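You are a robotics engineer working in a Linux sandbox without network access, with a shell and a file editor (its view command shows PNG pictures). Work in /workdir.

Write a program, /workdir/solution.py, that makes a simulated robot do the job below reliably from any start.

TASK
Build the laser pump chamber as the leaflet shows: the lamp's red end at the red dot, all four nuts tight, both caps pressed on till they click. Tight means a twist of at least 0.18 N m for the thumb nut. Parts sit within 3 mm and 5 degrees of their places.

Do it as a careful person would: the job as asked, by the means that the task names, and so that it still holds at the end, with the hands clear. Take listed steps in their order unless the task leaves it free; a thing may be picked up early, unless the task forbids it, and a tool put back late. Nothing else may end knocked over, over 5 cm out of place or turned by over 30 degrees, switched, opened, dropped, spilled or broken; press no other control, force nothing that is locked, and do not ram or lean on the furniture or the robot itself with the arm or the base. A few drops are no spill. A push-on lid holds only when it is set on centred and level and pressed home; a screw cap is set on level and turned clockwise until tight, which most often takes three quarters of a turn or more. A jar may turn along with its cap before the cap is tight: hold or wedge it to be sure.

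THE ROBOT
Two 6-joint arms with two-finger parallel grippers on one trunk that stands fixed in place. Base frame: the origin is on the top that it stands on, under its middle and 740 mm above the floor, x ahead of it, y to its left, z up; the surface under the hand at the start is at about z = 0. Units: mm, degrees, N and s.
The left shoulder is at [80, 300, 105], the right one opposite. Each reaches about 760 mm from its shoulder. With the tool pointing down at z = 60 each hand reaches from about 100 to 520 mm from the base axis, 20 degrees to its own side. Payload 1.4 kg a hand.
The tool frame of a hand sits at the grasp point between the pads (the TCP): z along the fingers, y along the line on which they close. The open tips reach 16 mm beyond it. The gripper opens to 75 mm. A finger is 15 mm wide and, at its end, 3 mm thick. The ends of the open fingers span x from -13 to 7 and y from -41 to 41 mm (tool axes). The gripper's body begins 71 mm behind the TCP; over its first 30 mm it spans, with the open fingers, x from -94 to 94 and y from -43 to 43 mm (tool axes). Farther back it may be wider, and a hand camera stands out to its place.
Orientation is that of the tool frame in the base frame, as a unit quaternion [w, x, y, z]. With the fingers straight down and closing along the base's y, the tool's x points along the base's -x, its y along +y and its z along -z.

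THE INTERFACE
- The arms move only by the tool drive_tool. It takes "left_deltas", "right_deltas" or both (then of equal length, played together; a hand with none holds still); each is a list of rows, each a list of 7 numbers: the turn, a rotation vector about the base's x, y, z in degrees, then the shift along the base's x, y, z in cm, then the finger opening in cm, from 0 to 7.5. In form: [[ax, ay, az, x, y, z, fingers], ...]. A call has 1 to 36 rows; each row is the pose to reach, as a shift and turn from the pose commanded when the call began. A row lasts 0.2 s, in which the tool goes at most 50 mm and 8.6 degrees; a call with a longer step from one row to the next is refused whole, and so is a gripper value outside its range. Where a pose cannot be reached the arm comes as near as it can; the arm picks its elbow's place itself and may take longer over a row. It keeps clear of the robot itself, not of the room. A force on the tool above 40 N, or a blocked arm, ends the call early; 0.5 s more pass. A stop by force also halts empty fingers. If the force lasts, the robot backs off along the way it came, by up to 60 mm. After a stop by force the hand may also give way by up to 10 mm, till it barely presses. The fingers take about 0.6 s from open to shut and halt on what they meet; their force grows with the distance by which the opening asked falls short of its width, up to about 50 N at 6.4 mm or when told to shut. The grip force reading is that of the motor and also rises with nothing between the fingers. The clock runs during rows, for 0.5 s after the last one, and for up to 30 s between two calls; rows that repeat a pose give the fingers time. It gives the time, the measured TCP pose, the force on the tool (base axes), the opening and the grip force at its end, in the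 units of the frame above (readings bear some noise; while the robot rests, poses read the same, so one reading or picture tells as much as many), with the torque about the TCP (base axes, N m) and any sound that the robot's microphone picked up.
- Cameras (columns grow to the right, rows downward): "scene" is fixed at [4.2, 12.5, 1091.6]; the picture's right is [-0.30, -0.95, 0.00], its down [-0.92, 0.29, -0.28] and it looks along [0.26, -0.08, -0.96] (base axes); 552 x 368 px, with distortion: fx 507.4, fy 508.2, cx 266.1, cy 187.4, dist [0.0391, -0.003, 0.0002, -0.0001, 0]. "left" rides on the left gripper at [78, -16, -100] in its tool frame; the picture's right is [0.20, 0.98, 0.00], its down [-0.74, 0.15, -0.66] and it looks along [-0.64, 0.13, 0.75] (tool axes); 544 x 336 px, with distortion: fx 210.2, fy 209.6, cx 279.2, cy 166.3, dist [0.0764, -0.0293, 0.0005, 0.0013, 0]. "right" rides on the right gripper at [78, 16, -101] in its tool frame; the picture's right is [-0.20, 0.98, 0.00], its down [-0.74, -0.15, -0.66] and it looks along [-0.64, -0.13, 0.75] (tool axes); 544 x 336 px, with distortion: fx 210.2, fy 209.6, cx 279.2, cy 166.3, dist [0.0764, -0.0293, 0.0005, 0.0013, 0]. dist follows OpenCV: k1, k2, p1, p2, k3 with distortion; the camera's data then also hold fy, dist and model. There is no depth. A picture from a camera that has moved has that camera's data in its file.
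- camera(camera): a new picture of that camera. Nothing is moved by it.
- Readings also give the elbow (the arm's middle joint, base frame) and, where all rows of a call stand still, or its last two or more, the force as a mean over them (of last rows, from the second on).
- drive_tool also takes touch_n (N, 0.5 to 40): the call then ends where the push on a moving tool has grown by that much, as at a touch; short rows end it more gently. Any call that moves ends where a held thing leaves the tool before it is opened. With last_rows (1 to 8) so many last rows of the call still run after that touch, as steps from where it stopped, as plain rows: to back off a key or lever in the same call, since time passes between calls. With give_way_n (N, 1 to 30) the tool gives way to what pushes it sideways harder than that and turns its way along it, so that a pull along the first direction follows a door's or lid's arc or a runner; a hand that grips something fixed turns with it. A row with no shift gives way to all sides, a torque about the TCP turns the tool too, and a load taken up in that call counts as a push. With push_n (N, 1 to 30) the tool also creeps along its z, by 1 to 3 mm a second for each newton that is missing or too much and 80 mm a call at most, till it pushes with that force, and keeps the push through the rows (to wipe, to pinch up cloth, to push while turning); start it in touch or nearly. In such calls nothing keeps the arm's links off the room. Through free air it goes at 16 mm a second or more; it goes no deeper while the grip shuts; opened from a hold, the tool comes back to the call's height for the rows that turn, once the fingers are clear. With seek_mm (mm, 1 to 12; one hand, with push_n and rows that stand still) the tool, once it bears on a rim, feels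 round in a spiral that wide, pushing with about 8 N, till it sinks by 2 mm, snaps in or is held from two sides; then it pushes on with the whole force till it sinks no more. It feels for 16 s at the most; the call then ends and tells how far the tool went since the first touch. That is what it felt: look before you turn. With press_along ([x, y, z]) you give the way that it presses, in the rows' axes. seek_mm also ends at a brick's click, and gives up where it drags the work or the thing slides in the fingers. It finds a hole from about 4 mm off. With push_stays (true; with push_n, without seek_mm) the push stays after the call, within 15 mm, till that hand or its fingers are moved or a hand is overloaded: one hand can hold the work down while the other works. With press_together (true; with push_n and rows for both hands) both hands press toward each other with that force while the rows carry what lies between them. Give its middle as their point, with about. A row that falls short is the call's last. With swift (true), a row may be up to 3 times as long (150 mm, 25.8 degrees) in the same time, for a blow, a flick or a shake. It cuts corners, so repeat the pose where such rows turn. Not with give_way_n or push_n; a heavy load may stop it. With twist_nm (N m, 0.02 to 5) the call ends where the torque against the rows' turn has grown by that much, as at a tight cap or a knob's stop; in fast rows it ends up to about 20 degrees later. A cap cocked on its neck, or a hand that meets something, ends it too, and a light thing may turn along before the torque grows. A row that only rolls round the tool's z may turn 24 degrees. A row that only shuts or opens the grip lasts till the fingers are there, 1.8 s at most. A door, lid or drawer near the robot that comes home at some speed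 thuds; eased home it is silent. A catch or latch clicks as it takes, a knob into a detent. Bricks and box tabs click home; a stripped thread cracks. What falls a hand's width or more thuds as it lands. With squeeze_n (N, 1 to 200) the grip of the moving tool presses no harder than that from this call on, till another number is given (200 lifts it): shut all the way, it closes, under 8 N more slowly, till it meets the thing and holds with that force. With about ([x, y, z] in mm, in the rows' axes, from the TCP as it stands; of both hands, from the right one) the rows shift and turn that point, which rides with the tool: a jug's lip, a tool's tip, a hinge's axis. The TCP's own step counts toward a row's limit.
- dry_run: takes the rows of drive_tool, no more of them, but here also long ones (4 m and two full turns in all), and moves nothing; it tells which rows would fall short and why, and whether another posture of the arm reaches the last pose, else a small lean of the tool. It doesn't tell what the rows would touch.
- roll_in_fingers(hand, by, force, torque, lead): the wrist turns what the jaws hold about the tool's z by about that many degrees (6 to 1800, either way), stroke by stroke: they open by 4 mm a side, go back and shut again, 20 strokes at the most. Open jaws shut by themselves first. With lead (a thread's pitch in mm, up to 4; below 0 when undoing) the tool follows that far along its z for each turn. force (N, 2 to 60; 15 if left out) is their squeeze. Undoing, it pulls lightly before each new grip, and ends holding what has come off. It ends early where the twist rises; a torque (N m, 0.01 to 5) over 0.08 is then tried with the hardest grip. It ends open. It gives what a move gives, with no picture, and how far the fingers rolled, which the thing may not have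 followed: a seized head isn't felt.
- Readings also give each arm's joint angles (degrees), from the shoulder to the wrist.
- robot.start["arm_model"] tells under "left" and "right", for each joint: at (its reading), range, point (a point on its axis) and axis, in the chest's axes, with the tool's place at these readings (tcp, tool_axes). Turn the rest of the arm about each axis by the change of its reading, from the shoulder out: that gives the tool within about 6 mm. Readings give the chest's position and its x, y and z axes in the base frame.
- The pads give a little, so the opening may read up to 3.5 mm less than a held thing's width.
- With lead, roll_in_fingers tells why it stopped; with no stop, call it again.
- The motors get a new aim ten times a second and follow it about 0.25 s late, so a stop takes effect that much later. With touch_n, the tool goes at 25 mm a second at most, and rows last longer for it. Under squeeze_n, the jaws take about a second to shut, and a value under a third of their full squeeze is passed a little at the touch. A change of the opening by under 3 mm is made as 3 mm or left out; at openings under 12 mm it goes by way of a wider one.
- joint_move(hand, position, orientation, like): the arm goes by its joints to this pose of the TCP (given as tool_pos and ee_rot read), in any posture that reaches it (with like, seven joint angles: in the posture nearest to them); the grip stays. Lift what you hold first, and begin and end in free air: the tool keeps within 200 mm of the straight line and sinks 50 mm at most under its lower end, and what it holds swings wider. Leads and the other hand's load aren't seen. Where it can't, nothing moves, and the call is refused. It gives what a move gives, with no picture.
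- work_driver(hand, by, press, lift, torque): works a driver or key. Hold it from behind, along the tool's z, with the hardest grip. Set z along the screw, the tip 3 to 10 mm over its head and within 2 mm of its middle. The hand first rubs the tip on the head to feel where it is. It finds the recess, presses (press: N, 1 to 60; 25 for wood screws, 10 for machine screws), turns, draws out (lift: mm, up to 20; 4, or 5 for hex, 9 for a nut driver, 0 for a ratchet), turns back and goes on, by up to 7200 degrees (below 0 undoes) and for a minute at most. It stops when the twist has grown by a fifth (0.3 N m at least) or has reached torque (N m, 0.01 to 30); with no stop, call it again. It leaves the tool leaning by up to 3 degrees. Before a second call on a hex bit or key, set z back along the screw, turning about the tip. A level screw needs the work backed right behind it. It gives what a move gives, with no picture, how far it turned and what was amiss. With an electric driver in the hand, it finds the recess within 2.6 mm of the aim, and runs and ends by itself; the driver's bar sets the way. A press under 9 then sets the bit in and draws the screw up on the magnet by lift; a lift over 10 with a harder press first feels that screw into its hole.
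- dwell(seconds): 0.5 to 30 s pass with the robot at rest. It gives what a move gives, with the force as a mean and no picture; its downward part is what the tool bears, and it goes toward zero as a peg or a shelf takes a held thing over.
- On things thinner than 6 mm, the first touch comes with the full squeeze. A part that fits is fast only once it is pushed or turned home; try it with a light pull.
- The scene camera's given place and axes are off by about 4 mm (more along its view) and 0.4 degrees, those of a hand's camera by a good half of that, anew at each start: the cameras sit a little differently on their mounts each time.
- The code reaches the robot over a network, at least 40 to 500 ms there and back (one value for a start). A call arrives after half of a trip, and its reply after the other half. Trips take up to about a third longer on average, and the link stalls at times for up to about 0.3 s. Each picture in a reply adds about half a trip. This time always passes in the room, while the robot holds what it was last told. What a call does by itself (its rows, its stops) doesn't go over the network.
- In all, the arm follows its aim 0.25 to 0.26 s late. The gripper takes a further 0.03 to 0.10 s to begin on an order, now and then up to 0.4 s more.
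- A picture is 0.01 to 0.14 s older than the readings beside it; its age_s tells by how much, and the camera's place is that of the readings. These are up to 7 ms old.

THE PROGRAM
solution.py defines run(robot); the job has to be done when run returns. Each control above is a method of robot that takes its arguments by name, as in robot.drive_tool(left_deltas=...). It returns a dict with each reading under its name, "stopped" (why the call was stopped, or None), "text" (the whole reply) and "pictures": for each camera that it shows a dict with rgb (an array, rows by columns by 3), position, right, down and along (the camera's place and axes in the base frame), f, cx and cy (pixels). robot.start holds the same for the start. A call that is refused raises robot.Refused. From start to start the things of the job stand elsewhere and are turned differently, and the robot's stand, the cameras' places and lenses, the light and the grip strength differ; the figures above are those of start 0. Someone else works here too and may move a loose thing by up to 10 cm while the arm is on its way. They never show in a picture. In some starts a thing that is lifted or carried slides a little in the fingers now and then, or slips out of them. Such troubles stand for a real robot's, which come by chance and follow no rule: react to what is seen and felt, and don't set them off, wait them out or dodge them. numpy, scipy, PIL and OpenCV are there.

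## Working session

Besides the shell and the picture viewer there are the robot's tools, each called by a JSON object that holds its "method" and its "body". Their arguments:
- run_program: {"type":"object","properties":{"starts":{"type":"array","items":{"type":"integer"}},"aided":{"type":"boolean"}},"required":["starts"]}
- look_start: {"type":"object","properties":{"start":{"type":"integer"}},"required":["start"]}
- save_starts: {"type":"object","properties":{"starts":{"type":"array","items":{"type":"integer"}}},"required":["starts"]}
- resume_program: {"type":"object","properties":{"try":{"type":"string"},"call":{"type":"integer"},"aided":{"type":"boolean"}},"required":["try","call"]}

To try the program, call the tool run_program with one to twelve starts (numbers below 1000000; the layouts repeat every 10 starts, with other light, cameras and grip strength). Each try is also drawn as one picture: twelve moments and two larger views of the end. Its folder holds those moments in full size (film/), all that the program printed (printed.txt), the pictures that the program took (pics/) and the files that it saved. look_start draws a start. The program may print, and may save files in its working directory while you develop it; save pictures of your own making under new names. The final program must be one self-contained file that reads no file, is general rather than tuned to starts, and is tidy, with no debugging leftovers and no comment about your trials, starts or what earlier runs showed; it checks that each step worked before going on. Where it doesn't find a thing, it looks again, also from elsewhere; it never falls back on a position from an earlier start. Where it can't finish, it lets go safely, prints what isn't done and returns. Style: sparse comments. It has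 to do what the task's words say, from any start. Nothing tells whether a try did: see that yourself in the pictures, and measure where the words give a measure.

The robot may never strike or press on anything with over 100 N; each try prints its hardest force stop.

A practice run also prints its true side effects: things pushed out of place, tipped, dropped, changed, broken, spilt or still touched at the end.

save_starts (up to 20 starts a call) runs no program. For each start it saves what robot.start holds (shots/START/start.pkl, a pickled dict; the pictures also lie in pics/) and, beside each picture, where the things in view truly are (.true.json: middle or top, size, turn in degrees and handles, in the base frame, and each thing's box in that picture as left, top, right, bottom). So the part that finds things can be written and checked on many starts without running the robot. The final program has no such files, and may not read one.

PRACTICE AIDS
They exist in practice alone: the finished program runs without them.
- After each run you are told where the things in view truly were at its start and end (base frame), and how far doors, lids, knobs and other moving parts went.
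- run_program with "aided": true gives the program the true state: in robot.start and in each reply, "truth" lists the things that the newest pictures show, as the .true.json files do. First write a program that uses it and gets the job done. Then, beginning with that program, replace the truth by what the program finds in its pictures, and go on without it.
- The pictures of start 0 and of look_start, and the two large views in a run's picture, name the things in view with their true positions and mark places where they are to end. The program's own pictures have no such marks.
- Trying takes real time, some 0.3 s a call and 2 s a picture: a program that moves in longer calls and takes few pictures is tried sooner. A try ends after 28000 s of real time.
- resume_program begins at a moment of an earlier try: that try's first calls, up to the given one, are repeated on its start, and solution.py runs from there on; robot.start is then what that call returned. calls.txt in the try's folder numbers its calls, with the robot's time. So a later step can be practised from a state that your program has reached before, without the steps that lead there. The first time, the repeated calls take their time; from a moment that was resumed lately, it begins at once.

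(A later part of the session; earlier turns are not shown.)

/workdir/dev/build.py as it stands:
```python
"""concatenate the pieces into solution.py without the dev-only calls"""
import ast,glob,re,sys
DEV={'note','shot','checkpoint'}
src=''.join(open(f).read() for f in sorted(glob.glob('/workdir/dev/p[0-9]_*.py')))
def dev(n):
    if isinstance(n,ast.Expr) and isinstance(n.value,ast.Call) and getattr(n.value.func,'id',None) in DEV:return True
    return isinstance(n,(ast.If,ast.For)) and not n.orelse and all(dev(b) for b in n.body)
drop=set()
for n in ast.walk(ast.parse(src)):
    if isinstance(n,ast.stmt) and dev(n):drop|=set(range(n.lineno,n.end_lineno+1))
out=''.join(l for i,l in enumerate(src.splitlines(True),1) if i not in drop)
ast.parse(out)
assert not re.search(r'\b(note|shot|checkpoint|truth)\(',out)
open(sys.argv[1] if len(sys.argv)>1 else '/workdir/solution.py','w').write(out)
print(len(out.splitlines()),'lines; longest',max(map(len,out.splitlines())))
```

```bash
cd /workdir && python3 dev/build.py && cp -r dev dev_bak7 && cat dev/p3_kin.py dev/p4_arm.py dev/p5_world.py
```

```text
1636 lines; longest 129


# ---------------------------------------------------------------- kinematics

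class Chain:
    """An arm's kinematics, with the errors of its readings as learnt from sightings of the base."""

    # Joint offsets, sag of joints 2 to 5 under gravity, a turn of the camera, a shift and turn of the whole arm.
    TYPICAL = np.array([0, -0.5, -0.45, 0.3, 0, 0, -0.5, -0.3, -0.45, -0.2, 0, -0.1, 0, 0, 0, 0.3, 0])
    SPREAD = np.array([0.4, 0.5, 0.3, 2.5, 2, 2, 0.15, 0.12, 0.2, 0.2, 0.15, 0.15, 0.1, 6, 6, 0.8, 1])
    PLAY = np.array([0.13, 0.08, 0.04, 0.06, 0.07, 0.05])

    def __init__(self, start, side):
        model = start['arm_model'][side]
        ranges = np.array(model['range'], float)
        self.joints = np.flatnonzero(ranges[:, 1] > ranges[:, 0])
        self.low, self.high = self.ranges = ranges[self.joints].T
        self.home = np.array(model['at'], float)[self.joints]
        chest = frame(np.array(start['chest axes']).T, start['chest position'])
        self.points = apply(chest, model['point'])[self.joints]
        self.axes = unit(np.array(model['axis'])[self.joints] @ chest[:3, :3].T)
        self.tool = chest @ frame(Rotation.from_matrix(np.array(model['tool_axes']).T).as_matrix(), model['tcp'])
        self.screws = np.zeros((6, 4, 4))
        for screw, axis, point in zip(self.screws, self.axes, self.points):
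            screw[:3, :3], screw[:3, 3] = np.cross(np.eye(3), axis), np.cross(point, axis)
        self.errors = self.TYPICAL.copy()
        self.sightings = []

    def links(self, q):
        """How each link has moved from its home, for rows of joint angles."""
        moves = [np.tile(np.eye(4), (len(q), 1, 1))]
        for screw, a in zip(self.screws, np.radians(q - self.home).T[..., None, None]):
            moves.append(moves[-1] @ (np.eye(4) + np.sin(a) * screw + (1 - np.cos(a)) * (screw @ screw)))
        return np.array(moves)

    def nominal(self, q):
        """Tool frames as the motors tell them, and their Jacobians."""
        links = self.links(q)
        axes = np.einsum('jnab,jb->jna', links[:6, :, :3, :3], self.axes)
        points = np.einsum('jnab,jb->jna', links[:6, :, :3, :3], self.points) + links[:6, :, :3, 3]
        m = links[6] @ self.tool
        return m, np.dstack([np.radians(np.cross(axes, m[:, :3, 3] - points)), axes]).transpose(1, 2, 0)

    def wrist_room(self, heights, q):
        ball = 48 * unit(cloud([corners((-1, -1, -1), (1, 1, 1))], 0.3))
        return np.min([headroom(heights, link, point + ball) for link, point in zip(self.links(q)[3:], self.points[3:])], 0)

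    def actual(self, q, errors=None):
        errors = self.errors if errors is None else errors
        q = np.vstack([self.home, q])
        sag = self.nominal(q)[1][:, 2] / 4 * np.r_[0, errors[6:10], 0]
        m, jac = self.nominal(q + errors[:6] + sag)
        m[:, :3, 3] += self.tool[:3, 3] - m[0, :3, 3]
        return at(*errors[13:]) @ m[1:] @ frame(turn(errors[10:13])), jac[1:]

    def solve(self, goals, forward=None, start=None, firmness=4.0, margin=2.5):
        """Joint angles for these tool frames, and by how much each is missed.

        With little firmness the tool leans where a joint would pass its limit.
        """
        goals, forward = np.array(goals), forward or self.actual
        q = np.zeros((len(goals), 6)) + (self.home if start is None else start)
        weight = np.r_[1, 1, 1, [firmness] * 3]
        for _ in range(25):
            m, jac = forward(q)
            miss = offset(m, goals)
            jac = jac * weight[:, None]
            over = q - np.clip(q, self.low + margin, self.high - margin)
            normal = jac.transpose(0, 2, 1) @ jac + np.eye(6) * (0.01 + 2000 * (over != 0))[:, None]
            pull = jac.transpose(0, 2, 1) @ (miss * weight)[..., None] - 2000 * over[..., None]
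            step = np.linalg.solve(normal, pull)[..., 0]
            q = q + step * 25 / np.maximum(25, np.abs(step).max(1, keepdims=True))
            if np.abs(step).max() < 0.003:
                break
        return q, np.abs(offset(forward(q)[0], goals)).max(1)

    def learn(self, q, seen, base, slack=1e-3):
        """Refits the errors to the base as seen in the tool frame; the newest sighting counts most.

        With slack, the base's own place is fitted too. Returns that place.
        """
        self.sightings.append((q, seen))
        qs, poses = (np.array(a) for a in zip(*self.sightings))
        weight = np.tile([1.5, 1.5, 1.5, 3, 3, 4], (len(qs), 1))
        weight[:-1] *= min(1, math.sqrt(8 / len(qs)))
        weight[-1] *= 1 if slack > 1 else 2.5
        spread = np.r_[self.SPREAD, slack, slack, slack]

        def residuals(x):
            place = nudge(base, [x[-3], x[-2], 0, 0, 0, x[-1]])
            miss = offset(self.actual(qs, x[:-3])[0] @ poses, place) * weight
            return np.r_[miss.ravel(), (x - np.r_[self.TYPICAL, 0, 0, 0]) / spread]
        x = least_squares(residuals, np.r_[self.errors, 0, 0, 0], x_scale=spread, max_nfev=8).x
        self.errors = x[:-3]
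        self.high = self.ranges[1] - np.eye(6)[3] * max(0, 1.4 * x[3] - 1)  # or the camera meets the forearm
        return nudge(base, [x[-3], x[-2], 0, 0, 0, x[-1]])


# ---------------------------------------------------------------- arms

class Retry(Exception):
    """A step went wrong in a way that another go may mend. lost: the pose at which a part was last known."""

    def __init__(self, text, lost=None, fell=False):
        super().__init__(text)
        self.lost, self.fell = lost, fell


class Arm(Chain):
    """Moves one hand. Poses are where the tool truly is, as far as that has been learnt."""

    STIFFNESS = np.array([85, 85, 85, 10, 9, 9])  # N m per radian
    SWINGS = np.outer(np.repeat([1, -0.75, 0.55, -0.4, 0.25, -0.1, 0], 2), [0.55, 1.2, 1.2, 0.9, 0.7, 0.6])

    def __init__(self, robot, side):
        super().__init__(robot.start, side)
        self.robot, self.side = robot, side
        self.sign = 1 if side == 'left' else -1
        self.q = self.home.copy()
        self.opening, self.clicked, self.touching = 75.0, False, False
        self.kind = self.held = self.grey = None
        self.take(robot.start)
        self.aim = self.read
        picture = robot.start['pictures'][side]
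        axes = Rotation.from_matrix(np.array([picture['right'], picture['down'], picture['along']]).T)
        self.mount = inv(self.read) @ frame(axes.as_matrix(), picture['position'])

    def take(self, reply):
        w, x, y, z = reply[self.side + '_ee_rot']
        self.read = frame(Rotation.from_quat([x, y, z, w]).as_matrix(), reply[self.side + '_tool_pos'])
        rough = np.array(reply[self.side + '_joint angles'])[self.joints]
        motors = self.solve([self.read], self.nominal, rough, margin=-20)[0][0]
        self.q = np.clip(self.q, motors - self.PLAY, motors + self.PLAY)
        self.gap, self.torque = reply[self.side + '_finger_gap'], reply[self.side + '_moment'][2]
        self.force = np.array(reply[self.side + '_contact_force'])
        self.stopped, self.short = reply['stopped'], 'out of reach' in reply['text']
        self.clicked |= any(sound in str(reply.get('heard')) for sound in ('snap', 'click'))
        if reply.get('heard') or self.stopped or self.short:
            note('EVENT', reply.get('heard'), str(self.stopped)[:90], self.short)
        if self.stopped or self.short:
            self.aim = self.read
        if self.kind and (self.gap < 4 or 'left the tool' in str(self.stopped)):
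            kind, self.kind = self.kind, None
            raise Retry(f'the {kind.name} slipped out of the fingers', self.pose @ self.held, fell=True)

    @property
    def pose(self):
        return self.actual([self.q])[0][0]

    def call(self, control, deltas, **options):
        rows = [[*map(float, d[3:]), *map(float, d[:3] / 10), self.opening / 10] for d in deltas]
        try:
            return control(**{self.side + '_deltas': rows}, **options)
        except self.robot.Refused as refusal:
            raise Retry(f'a move was refused: {refusal}') from None

    def drive(self, path, in_touch=False, **options):
        """In free air each drive makes up for the lag of the last; in touch that would pile up force."""
        lead = self.PLAY * np.tanh(np.diff(np.vstack([self.q, path]), axis=0) / 0.05)
        frames = [self.aim if in_touch or self.touching else self.read]
        for goal in self.nominal(path + lead)[0]:
            start, step = frames[-1], offset(frames[-1], goal)
            n = 1 + int(max(norm(step[:3]) / 45, norm(step[3:]) / 8.3))
            frames += [nudge(start, step * (i + 1) / n) for i in range(n)]
        self.touching = in_touch
        for i in range(1, len(frames), 35):
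            deltas = list(offset(frames[i - 1], np.array(frames[i:i + 35])))
            reply = self.call(self.robot.drive_tool, deltas + deltas[-1:], **options)
            self.q, self.aim = path[-1] - 2 * lead[-1], frames[-1]
            self.take(reply)
            if self.stopped or self.short:
                break

    def play(self, path, speed=30, **options):
        """Drives through rows of joint angles at about speed mm a row."""
        path = np.vstack([self.q, path])
        frames = self.nominal(path)[0]
        steps = offset(frames[:-1], frames[1:])
        cost = np.max([np.linalg.norm(steps[:, :3], axis=1) / speed, np.linalg.norm(steps[:, 3:], axis=1) / 6,
                       np.abs(np.diff(path, axis=0)).max(1) / 9], 0)
        done = np.r_[0, np.cumsum(cost + 1e-6)]
        n = math.ceil(done[-1] * 1.25)
        t = np.arange(1, n + 1) / n
        t = done[-1] * (t - 0.24 * np.sin(2 * math.pi * t) / (2 * math.pi))
        self.drive(np.array([np.interp(t, done, joint) for joint in path.T]).T, **options)

    def reaches(self, poses):
        """Whether the arm gets through these poses without meeting the robot itself."""
        stops = self.solve(poses, firmness=1)[0]
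        path = np.vstack([np.linspace(self.q, stops[0], 8)[1:], stops[1:]])
        return 'meet' not in self.call(self.robot.dry_run, offset(self.read, self.nominal(path)[0]))['text']

    def near(self, poses):
        return self.solve(poses, start=self.q, firmness=2, margin=1.5)[0]

    def place_on(self, path):
        return int(np.abs(path - self.q).max(1).argmin())

    def line(self, goal, speed=20, **options):
        """Goes straight to a pose; the tool leans if it has to."""
        start = self.pose
        step = offset(start, goal)
        n = 1 + int(norm(step) / 15)
        self.play(self.near([nudge(start, step * (i + 1) / n) for i in range(n)]), speed, **options)

    def settle(self, goal, within):
        for _ in range(2):
            miss = offset(self.pose, goal)
            if norm(miss[:2]) > within or abs(miss[2]) > 2 * within or norm(miss[3:]) > 1.2 * within:
                self.line(goal)

    def centre(self, goal):
        """Comes to rest at a nearby pose in dying swings, which leaves no joint held off by its friction."""
        self.drive(self.near([goal]) + self.SWINGS)

    def rub(self, pose, widths, heights, heading=0.0):
        """Sweeps to and fro through a pose, in ever other directions, while sinking."""
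        t = np.arange(1, 36)
        sweep = np.linspace(*widths, 35) * np.sin(t * math.pi / 3.5)
        z = np.interp(t, (0, 27, 35), heights)
        shifts = np.c_[sweep * np.cos(heading + 0.2 * t), sweep * np.sin(heading + 0.2 * t), z]
        self.drive(self.near([at(*shift) @ pose for shift in shifts]), in_touch=True)

    def bear(self, pose, forces):
        """Pushes straight down at a pose, a force a row, by loading each joint's spring with its share."""
        q = self.near([pose])
        levers = -np.degrees(self.nominal(q)[1][0, 2]) / 1000
        self.drive(q + np.degrees(np.outer(forces, levers / self.STIFFNESS)), in_touch=True)

    def relax(self):
        self.line(self.pose, in_touch=True)

    def grip(self, opening, squeeze=200):
        self.opening = float(min(opening, 75))
        self.take(self.call(self.robot.drive_tool, np.zeros((2, 6)), squeeze_n=squeeze))

    def look(self):
        view = View(self.robot.camera(camera=self.side)['pictures'][self.side])
        view.q, view.gap = self.q, self.gap
        if self.grey is not None:
            self.prepare(view)
        return view

    def prepare(self, view):
        view.pose = self.actual([view.q])[0][0] @ self.mount
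        view.free &= ~view.silhouette(hand_solids(view.gap), view.pose @ inv(self.mount), 3)
        view.classify(self.grey)

    def find_mount(self, views):
        """Fits the camera's place on the hand to the fingers, which stand out in the mean of the pictures."""
        view = copy.copy(views[0])
        view.image, view.pose = np.mean([v.image for v in views], 0), np.eye(4)
        fingers = finger_edges(75)
        starts = [(0, 0, 0)] + list(itertools.product((-2.5, 2.5), repeat=3))
        x, share = max((fit([view], lambda x: [(fingers, inv(nudge(self.mount, x)), True)], [2.5] * 3 + [0.15] * 3,
                            (10, 6, 4, 3, 2, 2), [*s, 0, 0, 0]) for s in starts), key=lambda r: r[1])
        note('mount', share, x)
        if share > 0.6:
            self.mount = nudge(self.mount, x)


# ---------------------------------------------------------------- the table

class Seat:
    """A place in the assembly, in the base's frame; found is where its part was last seen."""

    def __init__(self, kind, x, y, z, name=''):
        self.kind, self.local, self.found, self.fast = kind, at(x, y, z), None, False
        self.name = f'{name} {kind.name}'.strip()

    def holds(self, local, roughly=False):
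        miss = offset(self.kind.align(self.local, local), local)
        return (np.abs(miss) / (2.2 if roughly else 1) < [2.9, 2.9, 3.5, 4, 4, 4]).all()


class Table:
    """Where the base, the loose parts and the obstacles are."""

    def __init__(self):
        self.base, self.leaflet, self.rests, self.floating = None, None, [], True
        self.sightings, self.fallen = [], set()  # (quality, kind, pose); kinds
        sides = (('right', -54), ('left', 54))
        self.seats = [Seat(SADDLE, 0, y, 0, side) for side, y in sides]
        self.seats += [Seat(FLAT, 0, 0, 0), Seat(ROD, 13, 0, 23.5), Seat(LAMP, -13, 0, 23.5), Seat(ARCH, 0, 0, 10)]
        self.seats += [Seat(CLAMP, 0, y, 24, side) for side, y in sides] + [Seat(COVER, 0, 0, 42)]
        self.seats += [Seat(NUT, x, y, 50, f"{'far' if x > 0 else 'near'} {'left' if y > 0 else 'right'}") for x, y in STUDS]
        self.seats += [Seat(kind, *SPOTS[colour]) for colour, kind in CAPS.items()]

    def assembly(self, base=None):
        base = self.base if base is None else base
        return [(BASE, base)] + [(s.kind.shape, base @ s.found) for s in self.seats if s.found is not None]

    def wall_room(self, poses, points):
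        """How far the points stay from the wall on the right, for each of the poses."""
        return (poses[:, 1, :3] @ points.T).min(1) + poses[:, 1, 3] - self.base[1, 3] + WALL

    def wanted(self):
        return collections.Counter(seat.kind for seat in self.seats if seat.found is None)

    def loose(self):
        """The best sightings that fit together, no more of a kind than are still to be built in."""
        chosen, wanted = [], self.wanted()
        for _, kind, pose in sorted(self.sightings, key=lambda s: -s[0]):
            if wanted[kind] and not any(overlap(kind, pose, *other) for other in chosen):
                chosen.append((kind, pose))
                wanted[kind] -= 1
        return chosen

    def poses(self, kind):
        return [pose for k, pose in self.loose() if k is kind]

    def forget(self, kind, pose):
        self.sightings = [s for s in self.sightings if not overlap(kind, pose, *s[1:])]

    def claim(self, seat):
        """Counts a loose part that lies at the seat as built in."""
        for pose in self.poses(seat.kind):
            local = seat.kind.align(inv(self.base) @ pose, seat.local)
            if seat.holds(local, roughly=True):
                self.forget(seat.kind, pose)
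                seat.found = local

    def find_base(self, arm, view):
        """Finds the base from scratch by its blue and its orange disc."""
        fits = []
        for blue, orange in itertools.product(view.blobs('blue', PLATE), view.blobs('orange', PLATE)):
            d = blue - orange
            if abs(norm(d) - 214) < 30 and d[1] > 0:
                guess = at(*(blue + orange) / 2, math.degrees(math.atan2(-d[0], d[1]))) @ at(-30, 0)
                x, share = best_fit([view], lambda x: [(BASE, nudge(guess, x), True)], [6, 6, 6, 3.5, 3.5, 3], 40,
                                    (12, 8, 5, 3, 2, 2))
                fits.append((share, nudge(guess, x)))
        share, seen = max(fits, key=lambda f: f[0], default=(0, None))
        if share > 0.5:
            if self.base is None:
                self.base = at(*seen[:2, 3], PLATE, yaw_of(seen))
            self.learn(arm, view, seen)
        return share > 0.5

    def learn(self, arm, view, seen):
        in_tool = arm.mount @ inv(view.pose) @ seen
        self.base = arm.learn(view.q, in_tool, self.base, 100 if self.floating else 1e-3)
        tool = arm.actual([view.q])[0][0]
        view.pose = tool @ arm.mount
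        return tool @ in_tool

    def sight_base(self, arm, view, slack=1.0, extra=()):
        """Improves the arm's model from the base, if that is in view. Returns the base as seen."""
        hiding = [(shape, m, False) for shape, m in extra]
        if arm.kind:
            hiding.append((arm.kind.shape, view.pose @ inv(arm.mount) @ arm.held, False))

        def items(x):
            return [(shape, m @ at(x[6], x[7], 0, x[8]) if shape is COVER.shape else m, shape in (BASE, COVER.shape))
                    for shape, m in self.assembly(nudge(self.base, x))] + hiding
        if sum(len(o[1]) for o in view.outlines(items(np.zeros(9)))) < 70 or view.distance(self.base) > 300:
            return None
        sigma = np.r_[slack * np.array([2, 2, 2, 0.6, 0.6, 0.5]), 0.4, 0.4, 0.3]
        x, share = best_fit([view], items, sigma, 5, enough=0.6)
        if share < 0.6 or norm(x) > 3: note('base', share, x)
        return self.learn(arm, view, nudge(self.base, x)) if share > 0.45 else None

    def find_leaflet(self, views):
        """Finds the foot of the leaflet, which leans backwards behind the base."""
        maps = np.array([view.from_above(view.colours['grey'] | view.colours['white'], 0) for view in views])
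        white = (maps > 0.7).sum(0) > (maps < 0.1).sum(0)
        x, y = self.base[:2, 3]
        white &= (GRID[..., 0] > x + 130) & (np.abs(GRID[..., 1] - y) < 300)
        rows = np.flatnonzero(white.sum(1) * CELL > 200)
        if len(rows) > 3:
            x, y = GRID[rows[0], 0, 0] - 190, np.percentile(GRID[rows[3], white[rows[3]], 1], (2, 98)).mean()
        self.leaflet = np.array([(x + 190 + 0.75 * z, y + side, z) for z in (0, 250) for side in (-218, 218)])

    def masked(self, view, things):
        view = copy.copy(view)
        view.free = view.free & ~view.silhouette([self.leaflet], np.eye(4))
        for shape, m in things:
            view.hide(shape, m)
        return view

    def scan(self, view):
        """Takes up the loose parts that a picture shows, and drops the sightings that it belies."""
        view = self.masked(view, self.assembly())
        found = []
        for kind, count in self.wanted().items():
            for lie in kind.lies if kind in self.fallen else kind.lies[:1]:
                for guess in view.search(kind, lie, 3 if count == 1 else 8):
                    x, share = fit([view], lambda x: [(kind.shape, nudge(guess, x), True)],
                                   [5, 5, 1.5, 0.3, 0.3, 6], (6, 4, 3, 2))
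                    pose = nudge(guess, x)
                    quality = share * np.prod(view.filling(kind, pose))
                    if quality > 0.27:
                        found.append((quality * min(1, 270 / view.distance(pose)), kind, pose))
        fresh = []
        for quality, kind, pose in sorted(found, key=lambda f: -f[0] * len(f[1].points) ** 0.15):
            if view.filling(kind, pose)[0] > 0.4:
                fresh.append((quality, kind, pose))
                view.hide(kind.shape, pose)
        for sighting in self.sightings:
            seen, right = view.filling(*sighting[1:])
            if seen < 0.6 or right > 0.3 or view.distance(sighting[2]) > 350:
                fresh.append(sighting)
        self.sightings = fresh

    def find_fallen(self, views, kind, spot):
        """Takes up a part that may lie anyhow and on anything, from pictures of one spot."""
        things = self.assembly()
        alike = [(k.shape, m) for k, m in self.loose() if k.patches[0][0] == kind.patches[0][0]]
        views = [self.masked(view, alike + [thing for thing in things if thing[0] is kind.shape]) for view in views]
        around = np.linalg.norm(np.mgrid[0:800, -600:600].T - spot, axis=2).T < 50
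        levels = [z for z, _ in collections.Counter(self.heights()[around].round()).most_common(3) if z > 0]
        guesses = [guess for view in views for lie in kind.lies for z in [0] + levels
                   for guess in view.search(kind, raised(lie, z), 2)]
        guesses += [raised(self.base @ seat.local, z) for seat in self.seats if seat.kind is kind and seat.found is None
                    for z in (0, 5, *kind.catches)]

        def judged(guess, sigma, tries):
            pose, share = fit_part(views, kind, guess, sigma, things, tries)
            seen, right = np.transpose([view.filling(kind, pose) for view in views])
            quality = share * np.average(right, weights=seen + 1e-6)
            items = [(kind.shape, pose, True)] + [(shape, m, False) for shape, m in things]
            points = sum(len(outline[1]) for view in views for outline in view.outlines(items))
            sound = seen.max() > 0.5 and apply(pose, kind.shape.corners)[:, 2].min() > -5
            return sound * quality * math.sqrt(points), quality, pose
        found = sorted((judged(guess, [5, 5, 1.5, 0.7, 0.7, 6], 1) for guess in guesses
                        if norm(guess[:2, 3] - spot) < 130), key=lambda f: -f[0])
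        note('fallen', len(guesses), len(found), levels, [fmt((s, q, m[:3, 3], tilt(m))) for s, q, m in found[:4]])
        loosened = [judged(pose, [5, 5, 5, 8, 8, 6], 6) for _, _, pose in found[:4]]
        note('  loose', [fmt((s, q, m[:3, 3], tilt(m))) for s, q, m in loosened])
        score, quality, pose = max(found[:1] + [(0.8 * f[0], *f[1:]) for f in loosened], key=lambda f: f[0],
                                   default=(0, 0, None))
        if score > 0 and quality > 0.27:
            self.sightings.append((1 + quality, kind, pose))

    def heights(self, without=None, floor=0.0):
        """A map of what stands on the table, in millimetre cells."""
        x, y = np.ogrid[0:800, -600:600]
        (foot, right, _), (_, left, _) = self.leaflet[:2]
        top = np.where((y > right) & (y < left), np.maximum(floor, 1.33 * (x - foot)), floor).astype(np.float32)
        for shape, m in self.assembly() + self.rests + [(kind.shape, m) for kind, m in self.loose()]:
            if without and shape is without[0].shape and norm(offset(m, without[1])[:3]) < 5:
                continue
            for _, points in shape.solids:
                points = apply(m, points)
                lo, hi = np.clip([points[:, :2].min(0), points[:, :2].max(0) + 2] + MAP_ORIGIN, 0, top.shape).astype(int)
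                patch = np.zeros(hi - lo, np.float32)
                hull = cv2.convexHull((8 * (points[:, :2] + MAP_ORIGIN - lo)[:, ::-1]).astype(np.int32))
                if patch.size:
                    cv2.fillConvexPoly(patch, hull, points[:, 2].max(), shift=3)
                    np.maximum(top[lo[0]:hi[0], lo[1]:hi[1]], patch, out=top[lo[0]:hi[0], lo[1]:hi[1]])
        return top


MAP_ORIGIN = np.array([0, 600])
WALL = 445


def overlap(kind_a, a, kind_b, b):
    between = (apply(b, kind_b.middle) - apply(a, kind_a.middle)) * [1, 1, 0]
    return any((np.abs(between @ m[:3, :3]) < kind.size / 2 + 4).all() for kind, m in ((kind_a, a), (kind_b, b)))


def widened(heights, by):
    return cv2.dilate(heights, cv2.getStructuringElement(cv2.MORPH_ELLIPSE, (2 * by + 1,) * 2))


def headroom(heights, poses, points):
    """How far the lowest of the points stands over the map, for each of the poses."""
    world = points @ poses[:, :3, :3].transpose(0, 2, 1) + poses[:, None, :3, 3]
    cells = np.clip((world[..., :2] + MAP_ORIGIN).round(), 0, np.array(heights.shape) - 1).astype(int)
    return (world[..., 2] - heights[cells[..., 0], cells[..., 1]]).min(1)
```

```bash
cd /workdir && sed -n 1,330p dev/p6_job.py
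```

```text
# ---------------------------------------------------------------- the job

SURVEY = [(385, 280, 118, 0, 3), (225, 260, 140, 0, -3), (225, 130, 135, 0, 0), (335, 54, 115, 0, 3),
          (335, 40, 114, 40, 0), (335, 70, 115, -90, 8), (345, 0, 115, -45, 12), (420, 60, 125, -20, 12), (430, 220, 130, 0, 15)]
FURTHER = [(300, 360, 125, 0, 0), (400, 360, 125, 0, 10), (300, 170, 125, 90, 0), (220, 60, 125, -70, 0), (220, 340, 125, 60, 0)]
PARK = (330, 340, 125, 0, 0)
ROLL = 64
LEANS = (0, 5, 10, 15, 20, 25, 30, -8, -16)
Plan = collections.namedtuple('Plan', 'cost arm kind pose width take put')


def station(arm, x, y, z, yaw, pitch):
    return tool_pose(x, arm.sign * y, z, arm.sign * yaw, pitch)


class Job:
    def __init__(self, robot):
        self.robot = robot
        self.table = Table()
        self.arms = [Arm(robot, 'right'), Arm(robot, 'left')]

    def survey(self):
        """Looks over the whole table, and learns the errors of both arms and cameras on the way."""
        table = self.table
        views = [view for arm in self.arms for view in self.calibrate(arm)]
        table.find_leaflet(views)
        for view in views:
            table.scan(view)
        for kind, count in table.wanted().items():
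            self.search(kind, count=count)
        table.rests = [(REST, pose) for kind, pose in table.loose() if kind.axis == 1]
        note('world', table.base[:3, 3], table.leaflet[:2], [(k.name, m[:3, 3].round().tolist(), round(yaw_of(m))) for k, m in table.loose()])

    def calibrate(self, arm):
        table = self.table
        for shift in (0, 12, -12):
            views = []
            for x, y, *rest in SURVEY:
                arm.line(station(arm, x + shift, y + shift, *rest), 35)
                views.append(arm.look())
            arm.line(station(arm, *PARK), 35)
            arm.find_mount(views)
            arm.grey = np.log(np.median(views[1].image) + 4)
            for view in views:
                arm.prepare(view)
            views = views[3:] + views[:3]
            table.floating = table.base is None
            first = next((view for view in views if table.find_base(arm, view)), None)
            if first:
                break
        else:
            raise Retry('the base is nowhere to be seen')
        for view in views:
            if view is not first:
                arm.prepare(view)
                table.sight_base(arm, view, 1.5)
        table.floating = False

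        def colour(box, m):
            return np.log(4 + np.median(np.vstack([v.image[v.free & v.silhouette([box], m)] for v in views]), 0))
        plate = colour(corners((-25, -95, 0), (25, 95, 0)), table.base)
        arm.grey = plate - plate.mean() + colour(corners((150, -420, 0), (510, 370, 0)), np.eye(4)).mean()
        for view in views:
            arm.prepare(view)
        return views

    def search(self, kind, near=None, count=1):
        """Looks for a part from one place after another, beginning near where it was lost."""
        stops = [(arm, station(arm, *place)) for places in (FURTHER, SURVEY) for arm in self.arms for place in places]
        if near is not None:
            stops.sort(key=lambda stop: norm(apply(stop[1], (-30, 0, 0))[:2] - near[:2, 3]))
        for arm, pose in stops:
            if len(self.table.poses(kind)) >= count:
                return
            with contextlib.suppress(Retry):
                aside = max(0, 30 - self.table.wall_room(pose[None], hand_points(75))[0])
                self.travel(arm, at(RANDOM.uniform(-10, 10), aside) @ pose, 75)
                view = arm.look()
                self.table.sight_base(arm, view)
                self.table.scan(view)
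                note('search', kind.name, arm.side, pose[:3, 3], len(self.table.poses(kind)))

    def examine(self, kind, where):
        """Looks from several sides at the place where a part has fallen."""
        table, spot = self.table, apply(where, kind.middle)[:2]
        table.fallen.add(kind)
        table.forget(kind, where)
        arm, maps = self.arms[int(spot[1] > 0)], self.maps()
        z = 60 + max(20, widened(maps[0], 30)[tuple((spot.clip(-599, 599) + MAP_ORIGIN).astype(int))])
        tools = np.array([tool_pose(*spot + shift, z, yaw, lean) for yaw in range(-180, 180, 20) for lean in (0, 15)
                          for shift in ((0, 0), (-50, 0), (0, 50))])
        costs = self.costs(arm, tools, 0, 75, maps) + np.linalg.norm(tools[:, :2, 3] - spot, axis=1) / 10
        views = []
        while len(views) < 3 and np.isfinite(costs).any():
            tool = tools[costs.argmin()]
            costs[tools[:, :3, 1] @ tool[:3, 1] > 0.6] = np.inf
            with contextlib.suppress(Retry):
                self.travel(arm, tool, 75)
                views.append(arm.look())
                table.sight_base(arm, views[-1])
        if views:
            table.find_fallen(views, kind, spot)
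        for pose in table.poses(kind):
            for view in views: shot(view, [(kind.shape, pose, True)])
            note('  lies', pose[:3, 3], tilt(pose), truth(views[-1], kind, pose))

    # ------------------------------------------------------------ moving about

    def travel(self, arm, goal, opening=None):
        """Goes to a pose by the lowest way that clears everything."""
        self.make_way(arm)
        self.go(arm, goal, opening)

    def make_way(self, arm):
        for other in self.arms:
            if other is not arm and other.sign * other.pose[1, 3] < 300:
                self.park(other)

    def park(self, arm):
        self.go(arm, station(arm, *PARK))

    def go(self, arm, goal, opening=None):
        end = arm.solve([goal], firmness=1)[0][0]
        points = hand_points(round(max(arm.gap, opening or 0)))
        if arm.kind:
            points = np.vstack([points, apply(arm.held, arm.kind.points)])
        heights = widened(self.table.heights(floor=28), 11)
        step = offset(arm.pose, goal)
        qs = np.linspace(arm.q, end, 3 + int(norm(step[:3]) / 12 + np.abs(end - arm.q).max() / 5))
        ground = arm.actual(qs)[0]
        detour = np.zeros((len(qs), 2))  # to the left, and up
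        slope = 7 * np.maximum(np.abs(np.subtract.outer(*[np.arange(len(qs))] * 2)) - 2, 0)[..., None]

        def shifted(poses, shifts, start):
            return arm.solve(np.array([at(0, *shift) for shift in shifts]) @ poses, start=start, firmness=0.5)[0]
        for _ in range(5):
            path = shifted(ground, detour, qs)
            poses = arm.actual(path)[0]
            room = np.minimum(headroom(heights, poses, points), arm.wrist_room(heights, path))
            short = np.c_[14 - self.table.wall_room(poses, points), 9 - room]
            if short.max() < 1:
                break
            detour = np.maximum(detour, (detour + short - slope).max(1))
        rise = shifted(ground[0], np.linspace(0, detour[0], 4)[1:], arm.q)
        fall = shifted(ground[-1], np.linspace(detour[-1], 0, 4)[1:], end)
        if opening and detour[0, 1] > 5:
            arm.play(rise)
            rise = rise[-1:]
        arm.opening = float(opening or arm.opening)
        arm.play(np.vstack([rise, path, fall]), 32)
        goal = arm.actual([end])[0][0]
        if not arm.stopped and 5 < norm(offset(arm.pose, goal)) < 25:
            note('lagging', offset(arm.pose, goal), arm.force)
            arm.play([end])
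        if arm.stopped or norm(offset(arm.pose, goal)) > 12:
            if arm.short:
                arm.line(nudge(arm.pose, [*40 * unit(arm.pose[:2, 3] - arm.points[0, :2]), 20, 0, 0, 0]))
            raise Retry(f'the {arm.side} arm was held up on its way')

    # ------------------------------------------------------------ planning

    def maps(self, without=None):
        floor = min(0, apply(without[1], without[0].points)[:, 2].min()) if without else 0
        heights = self.table.heights(without, floor)
        return [widened(heights, by) for by in (1, 2, 4, 7)]

    def costs(self, arm, tools, rise, gap, maps):
        """What speaks against each tool pose: joints near their limits, a straight elbow, or little room."""
        spots = (tools @ np.array([[-22, 0, -70, 1], [-44, 0, -135, 1], [90, 0, -95, 1]]).T)[:, :2]
        body = np.minimum(np.linalg.norm(spots - arm.points[0, :2, None], axis=1), spots[:, 0] + 15)
        cost = np.maximum(0, [135, 135, 90] - body).max(1) / 6
        for poses in (tools, raised(tools, rise)):
            q, miss = arm.solve(poses)
            margin = np.minimum(q - arm.low, arm.high - q).min(1)
            cost += np.where(arm.wrist_room(maps[2], q) < 0, np.inf, 0)
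            cost += np.where(miss > 0.2, np.inf, 0.7 * np.maximum(0, 8 - margin) + np.abs(q[:, 5]) / 150)
            cost += np.maximum(0, 38 - q[:, 2]) / 6
        room = self.table.wall_room(tools, hand_points(gap))
        cost += np.where(room < 6, np.inf, np.maximum(0, 25 - room) / 4)
        for heights, price in zip(maps, (np.inf, 5, 2, 1)):
            open_ = np.flatnonzero(np.isfinite(cost))
            cost[open_] += np.where(headroom(heights, tools[open_], hand_points(gap)) < 1.5, price, 0)
        sight = np.linspace(arm.mount[:3, 3], (14, 0, -2), 20)
        return cost + 4 * (headroom(maps[1], raised(tools, rise), sight) < 5)

    def blindness(self, arm, tools):
        """A price for poses from which the camera sees little of the base."""
        cameras = tools @ arm.mount
        ahead = (unit(self.table.base[:3, 3] - cameras[:, :3, 3]) * cameras[:, :3, 2]).sum(1)
        return np.maximum(0, np.degrees(np.arccos(ahead)) - 35) / 12

    def plans(self, kind, pose, goal):
        """The ways to take a part from pose to goal."""
        maps = self.maps((kind, pose))
        for arm, (index, (point, yaw, width)) in itertools.product(self.arms, enumerate(kind.grips)):
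            leans = [(lean, flip) for lean in LEANS for flip in ((0, 180) if len(kind.spins) == 1 or point[0] else (0,))]
            grasps = np.array([at(*point) @ tool_pose(0, 0, 5.5 * abs(math.sin(math.radians(lean))), yaw + flip, lean)
                               @ at(0, 0, -16) for lean, flip in leans])
            total = np.array([0.15 * abs(lean) + 0.3 * index for lean, _ in leans])
            choice = []
            for place, rise, gap in ((pose, 30, width + 16), (goal, kind.entry + 7, width + 9)):
                tools = place @ np.array(kind.spins) @ grasps[:, None]
                cost = self.costs(arm, tools.reshape(-1, 4, 4), rise, gap, maps).reshape(len(grasps), -1)
                if kind is NUT and place is goal:
                    stroke = np.maximum.accumulate([np.roll(cost, i, 1) for i in range(12)])
                    cost = stroke[4] + 0.5 * np.isinf(stroke).sum(0)
                if place is goal:
                    cost += self.blindness(arm, raised(tools.reshape(-1, 4, 4), rise)).reshape(cost.shape)
                total += cost.min(1) + abs(place[1, 3] - 300 * arm.sign) / 200
                choice.append(tools[np.arange(len(tools)), cost.argmin(1)])
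            for i in np.flatnonzero(np.isfinite(total)):
                yield Plan(total[i], arm, kind, pose, width, choice[0][i], choice[1][i])

    def rolls(self, kind, pose):
        """The ways to roll a toppled part at a free spot, by as much as makes it fall onto its next face."""
        maps = self.maps((kind, pose))
        roomy = [widened(heights, 4 * (i + 2)) for i, heights in enumerate(maps)]
        taken = roomy[1]
        on_side = 45 < tilt(pose) < 135
        x, y, _ = pose[:3, 2 if on_side else 1]
        middle = at(*apply(pose, kind.middle), math.degrees(math.atan2(-x, y)))
        starts = middle @ np.array(kind.spins[:1] if on_side else kind.spins)
        width = round(kind.size[2 if on_side else 1])
        spots = np.array([at(x, y, 0, yaw) for x in range(200, 480, 30) for y in range(-360, 380, 30)
                          if taken[x, y + MAP_ORIGIN[1]] < 1 for yaw in range(0, 360, 30)])
        for arm, yaw, lean in itertools.product(self.arms, (0, 180), (0, 12)):
            grasp = tool_pose(0, 0, 1, yaw, lean) @ at(0, 0, -16)
            costs = self.costs(arm, starts @ grasp, 30, width + 16, maps)
            if np.isinf(costs.min()):
                continue
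            start, rolled = starts[costs.argmin()], twist([0, 0, 0, ROLL, 0, 0])
            part = apply(rolled @ inv(start) @ pose, kind.shape.corners)
            lift = -min(part[:, 2].min(), apply(rolled @ grasp, hand_points(width))[:, 2].min())
            tools = spots[headroom(taken, spots, part * [1, 1, 0]) > -1] @ raised(rolled @ grasp, lift)
            total = sum(self.costs(arm, raised(tools, 4) @ at(0, 0, -back), 30, width, roomy) for back in (0, 35))
            total += costs.min() + lean / 4 + np.abs(tools[:, 1, 3] - 300 * arm.sign) / 50
            total += np.linalg.norm(tools[:, :3, 3] - start[:3, 3], axis=1) / 100
            for i in np.argsort(total)[:10]:
                if np.isfinite(total[i]):
                    yield Plan(total[i] + 30, arm, kind, pose, width, start @ grasp, tools[i])

    def choose(self, plans, whim):
        for plan in sorted(plans, key=lambda p: p.cost + whim * RANDOM.random())[:30]:
            self.make_way(plan.arm)
            over = raised(plan.take, 38)
            if plan.arm.reaches([over, plan.take, over, raised(plan.put, 40), plan.put, plan.put @ at(0, 0, -40)]):
                note('plan', plan.kind.name, plan.cost, plan.arm.side, 180 - tilt(plan.take), (inv(plan.pose) @ plan.take)[:3, 3], yaw_of(plan.take), yaw_of(plan.put))
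                return plan
        return None

    # ------------------------------------------------------------ picking

    def refit(self, view, kind, pose, sigma, base=None, tries=4):
        """Finds a part near where it is thought to be. Returns its pose and how well the picture agrees."""
        found, share = fit_part([view], kind, pose, sigma, self.table.assembly(base), tries)
        seen, right = view.filling(kind, found)
        note('refit', kind.name, share, seen, right, offset(pose, found), truth(view, kind, found))
        shot(view, [(kind.shape, found, True)] + [(*other, False) for other in self.table.assembly(base)])
        return found, share if right > 0.2 or seen < 0.15 or share > 0.6 else 0

    def pick(self, plan):
        table, arm, kind, pose = self.table, plan.arm, plan.kind, plan.pose
        grasp = inv(pose) @ plan.take
        self.travel(arm, raised(plan.take, 38), min(75, plan.width + 30))
        sigma = np.array([4, 4, 3, 2, 2, 3] if kind in table.fallen else [4, 4, 1.5, 0.4, 0.4, 3])
        for slack in (1, 2):
            view = arm.look()
            table.sight_base(arm, view, slack)
            found, share = self.refit(view, kind, pose, sigma * [slack, slack, 1, 1, 1, slack], tries=4 * slack ** 2)
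            if share >= 0.3:
                break
        table.forget(kind, pose)
        if share < 0.3:
            table.scan(view)
            raise Retry(f'the {kind.name} is not where it was', pose)
        arm.opening = float(plan.width + 16)
        arm.line(raised(found @ grasp, 24))
        arm.line(raised(found @ grasp, 1), touch_n=12)
        miss = offset(arm.pose, found @ grasp)
        if norm(miss) > 8:
            arm.line(raised(arm.pose, 30))
            raise Retry(f'the {kind.name} did not come between the fingers', found)
        pose, share = self.refit(arm.look(), kind, found, [1.5, 1.5, 1, 0.3, 0.3, 1])
        pose = pose if share > 0.35 else found
        arm.settle(pose @ grasp, 0.8)
        arm.grip(0, kind.squeeze)
        note('gripped', miss, offset(arm.pose, pose @ grasp), arm.gap)
        if abs(arm.gap - plan.width + 0.7) > 3:
            arm.grip(plan.width + 16)
            arm.line(raised(arm.pose, 30))
            raise Retry(f'the fingers did not close on the {kind.name}', pose)
        held = inv(arm.pose) @ pose
        arm.kind, arm.held, arm.match = kind, nudge(held, offset(held, inv(grasp)) * [0, 1, 0, 1, 0, 1]), 0
        self.origin = pose
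        arm.line(raised(arm.pose, 28))
        self.check_hold(arm, arm.look())

    def check_hold(self, arm, view, others=(), wide=True):
        """Finds how the part sits in the fingers, where it may have slid."""
        kind, tool = arm.kind, view.pose @ inv(arm.mount)

        def items(x):
            return [(kind.shape, tool @ nudge(arm.held, x), True)] + [(shape, m, False) for shape, m in others]
        x, share = best_fit([view], items, [1, 0.5, 0.7, 0.6, 1.5, 0.6], 4)
        if wide and share < max(0.45, 0.7 * arm.match):
            slid, better = best_fit([view], items, [5, 0.5, 5, 0.6, 8, 0.6], 30, enough=0.7)
            note('  wide', x, share, slid, better)
            if better > max(0.55, 1.6 * share):
                x, share = slid, better
        arm.held, arm.match = nudge(arm.held, x), share
        note('hold', kind.name, share, x, arm.gap, truth(view, kind, tool @ arm.held))
        shot(view, items(np.zeros(6)))

    # ------------------------------------------------------------ placing

    def sight_seat(self, arm, local, wide=True):
        """The tool pose that seats the held part, from one picture of both the part and the base."""
        view = arm.look()
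        base = self.table.sight_base(arm, view)
        base = self.table.base if base is None else base
        self.check_hold(arm, view, self.table.assembly(base), wide)
        return base @ arm.kind.align(local, inv(base) @ arm.pose @ arm.held) @ inv(arm.held)

    def lower(self, arm, goal, leeway):
        """Lets the held part down to its seat, and rubs it in where it catches."""
        def height():
            return arm.pose[2, 3] - goal[2, 3]
        depth = arm.kind.depth
```

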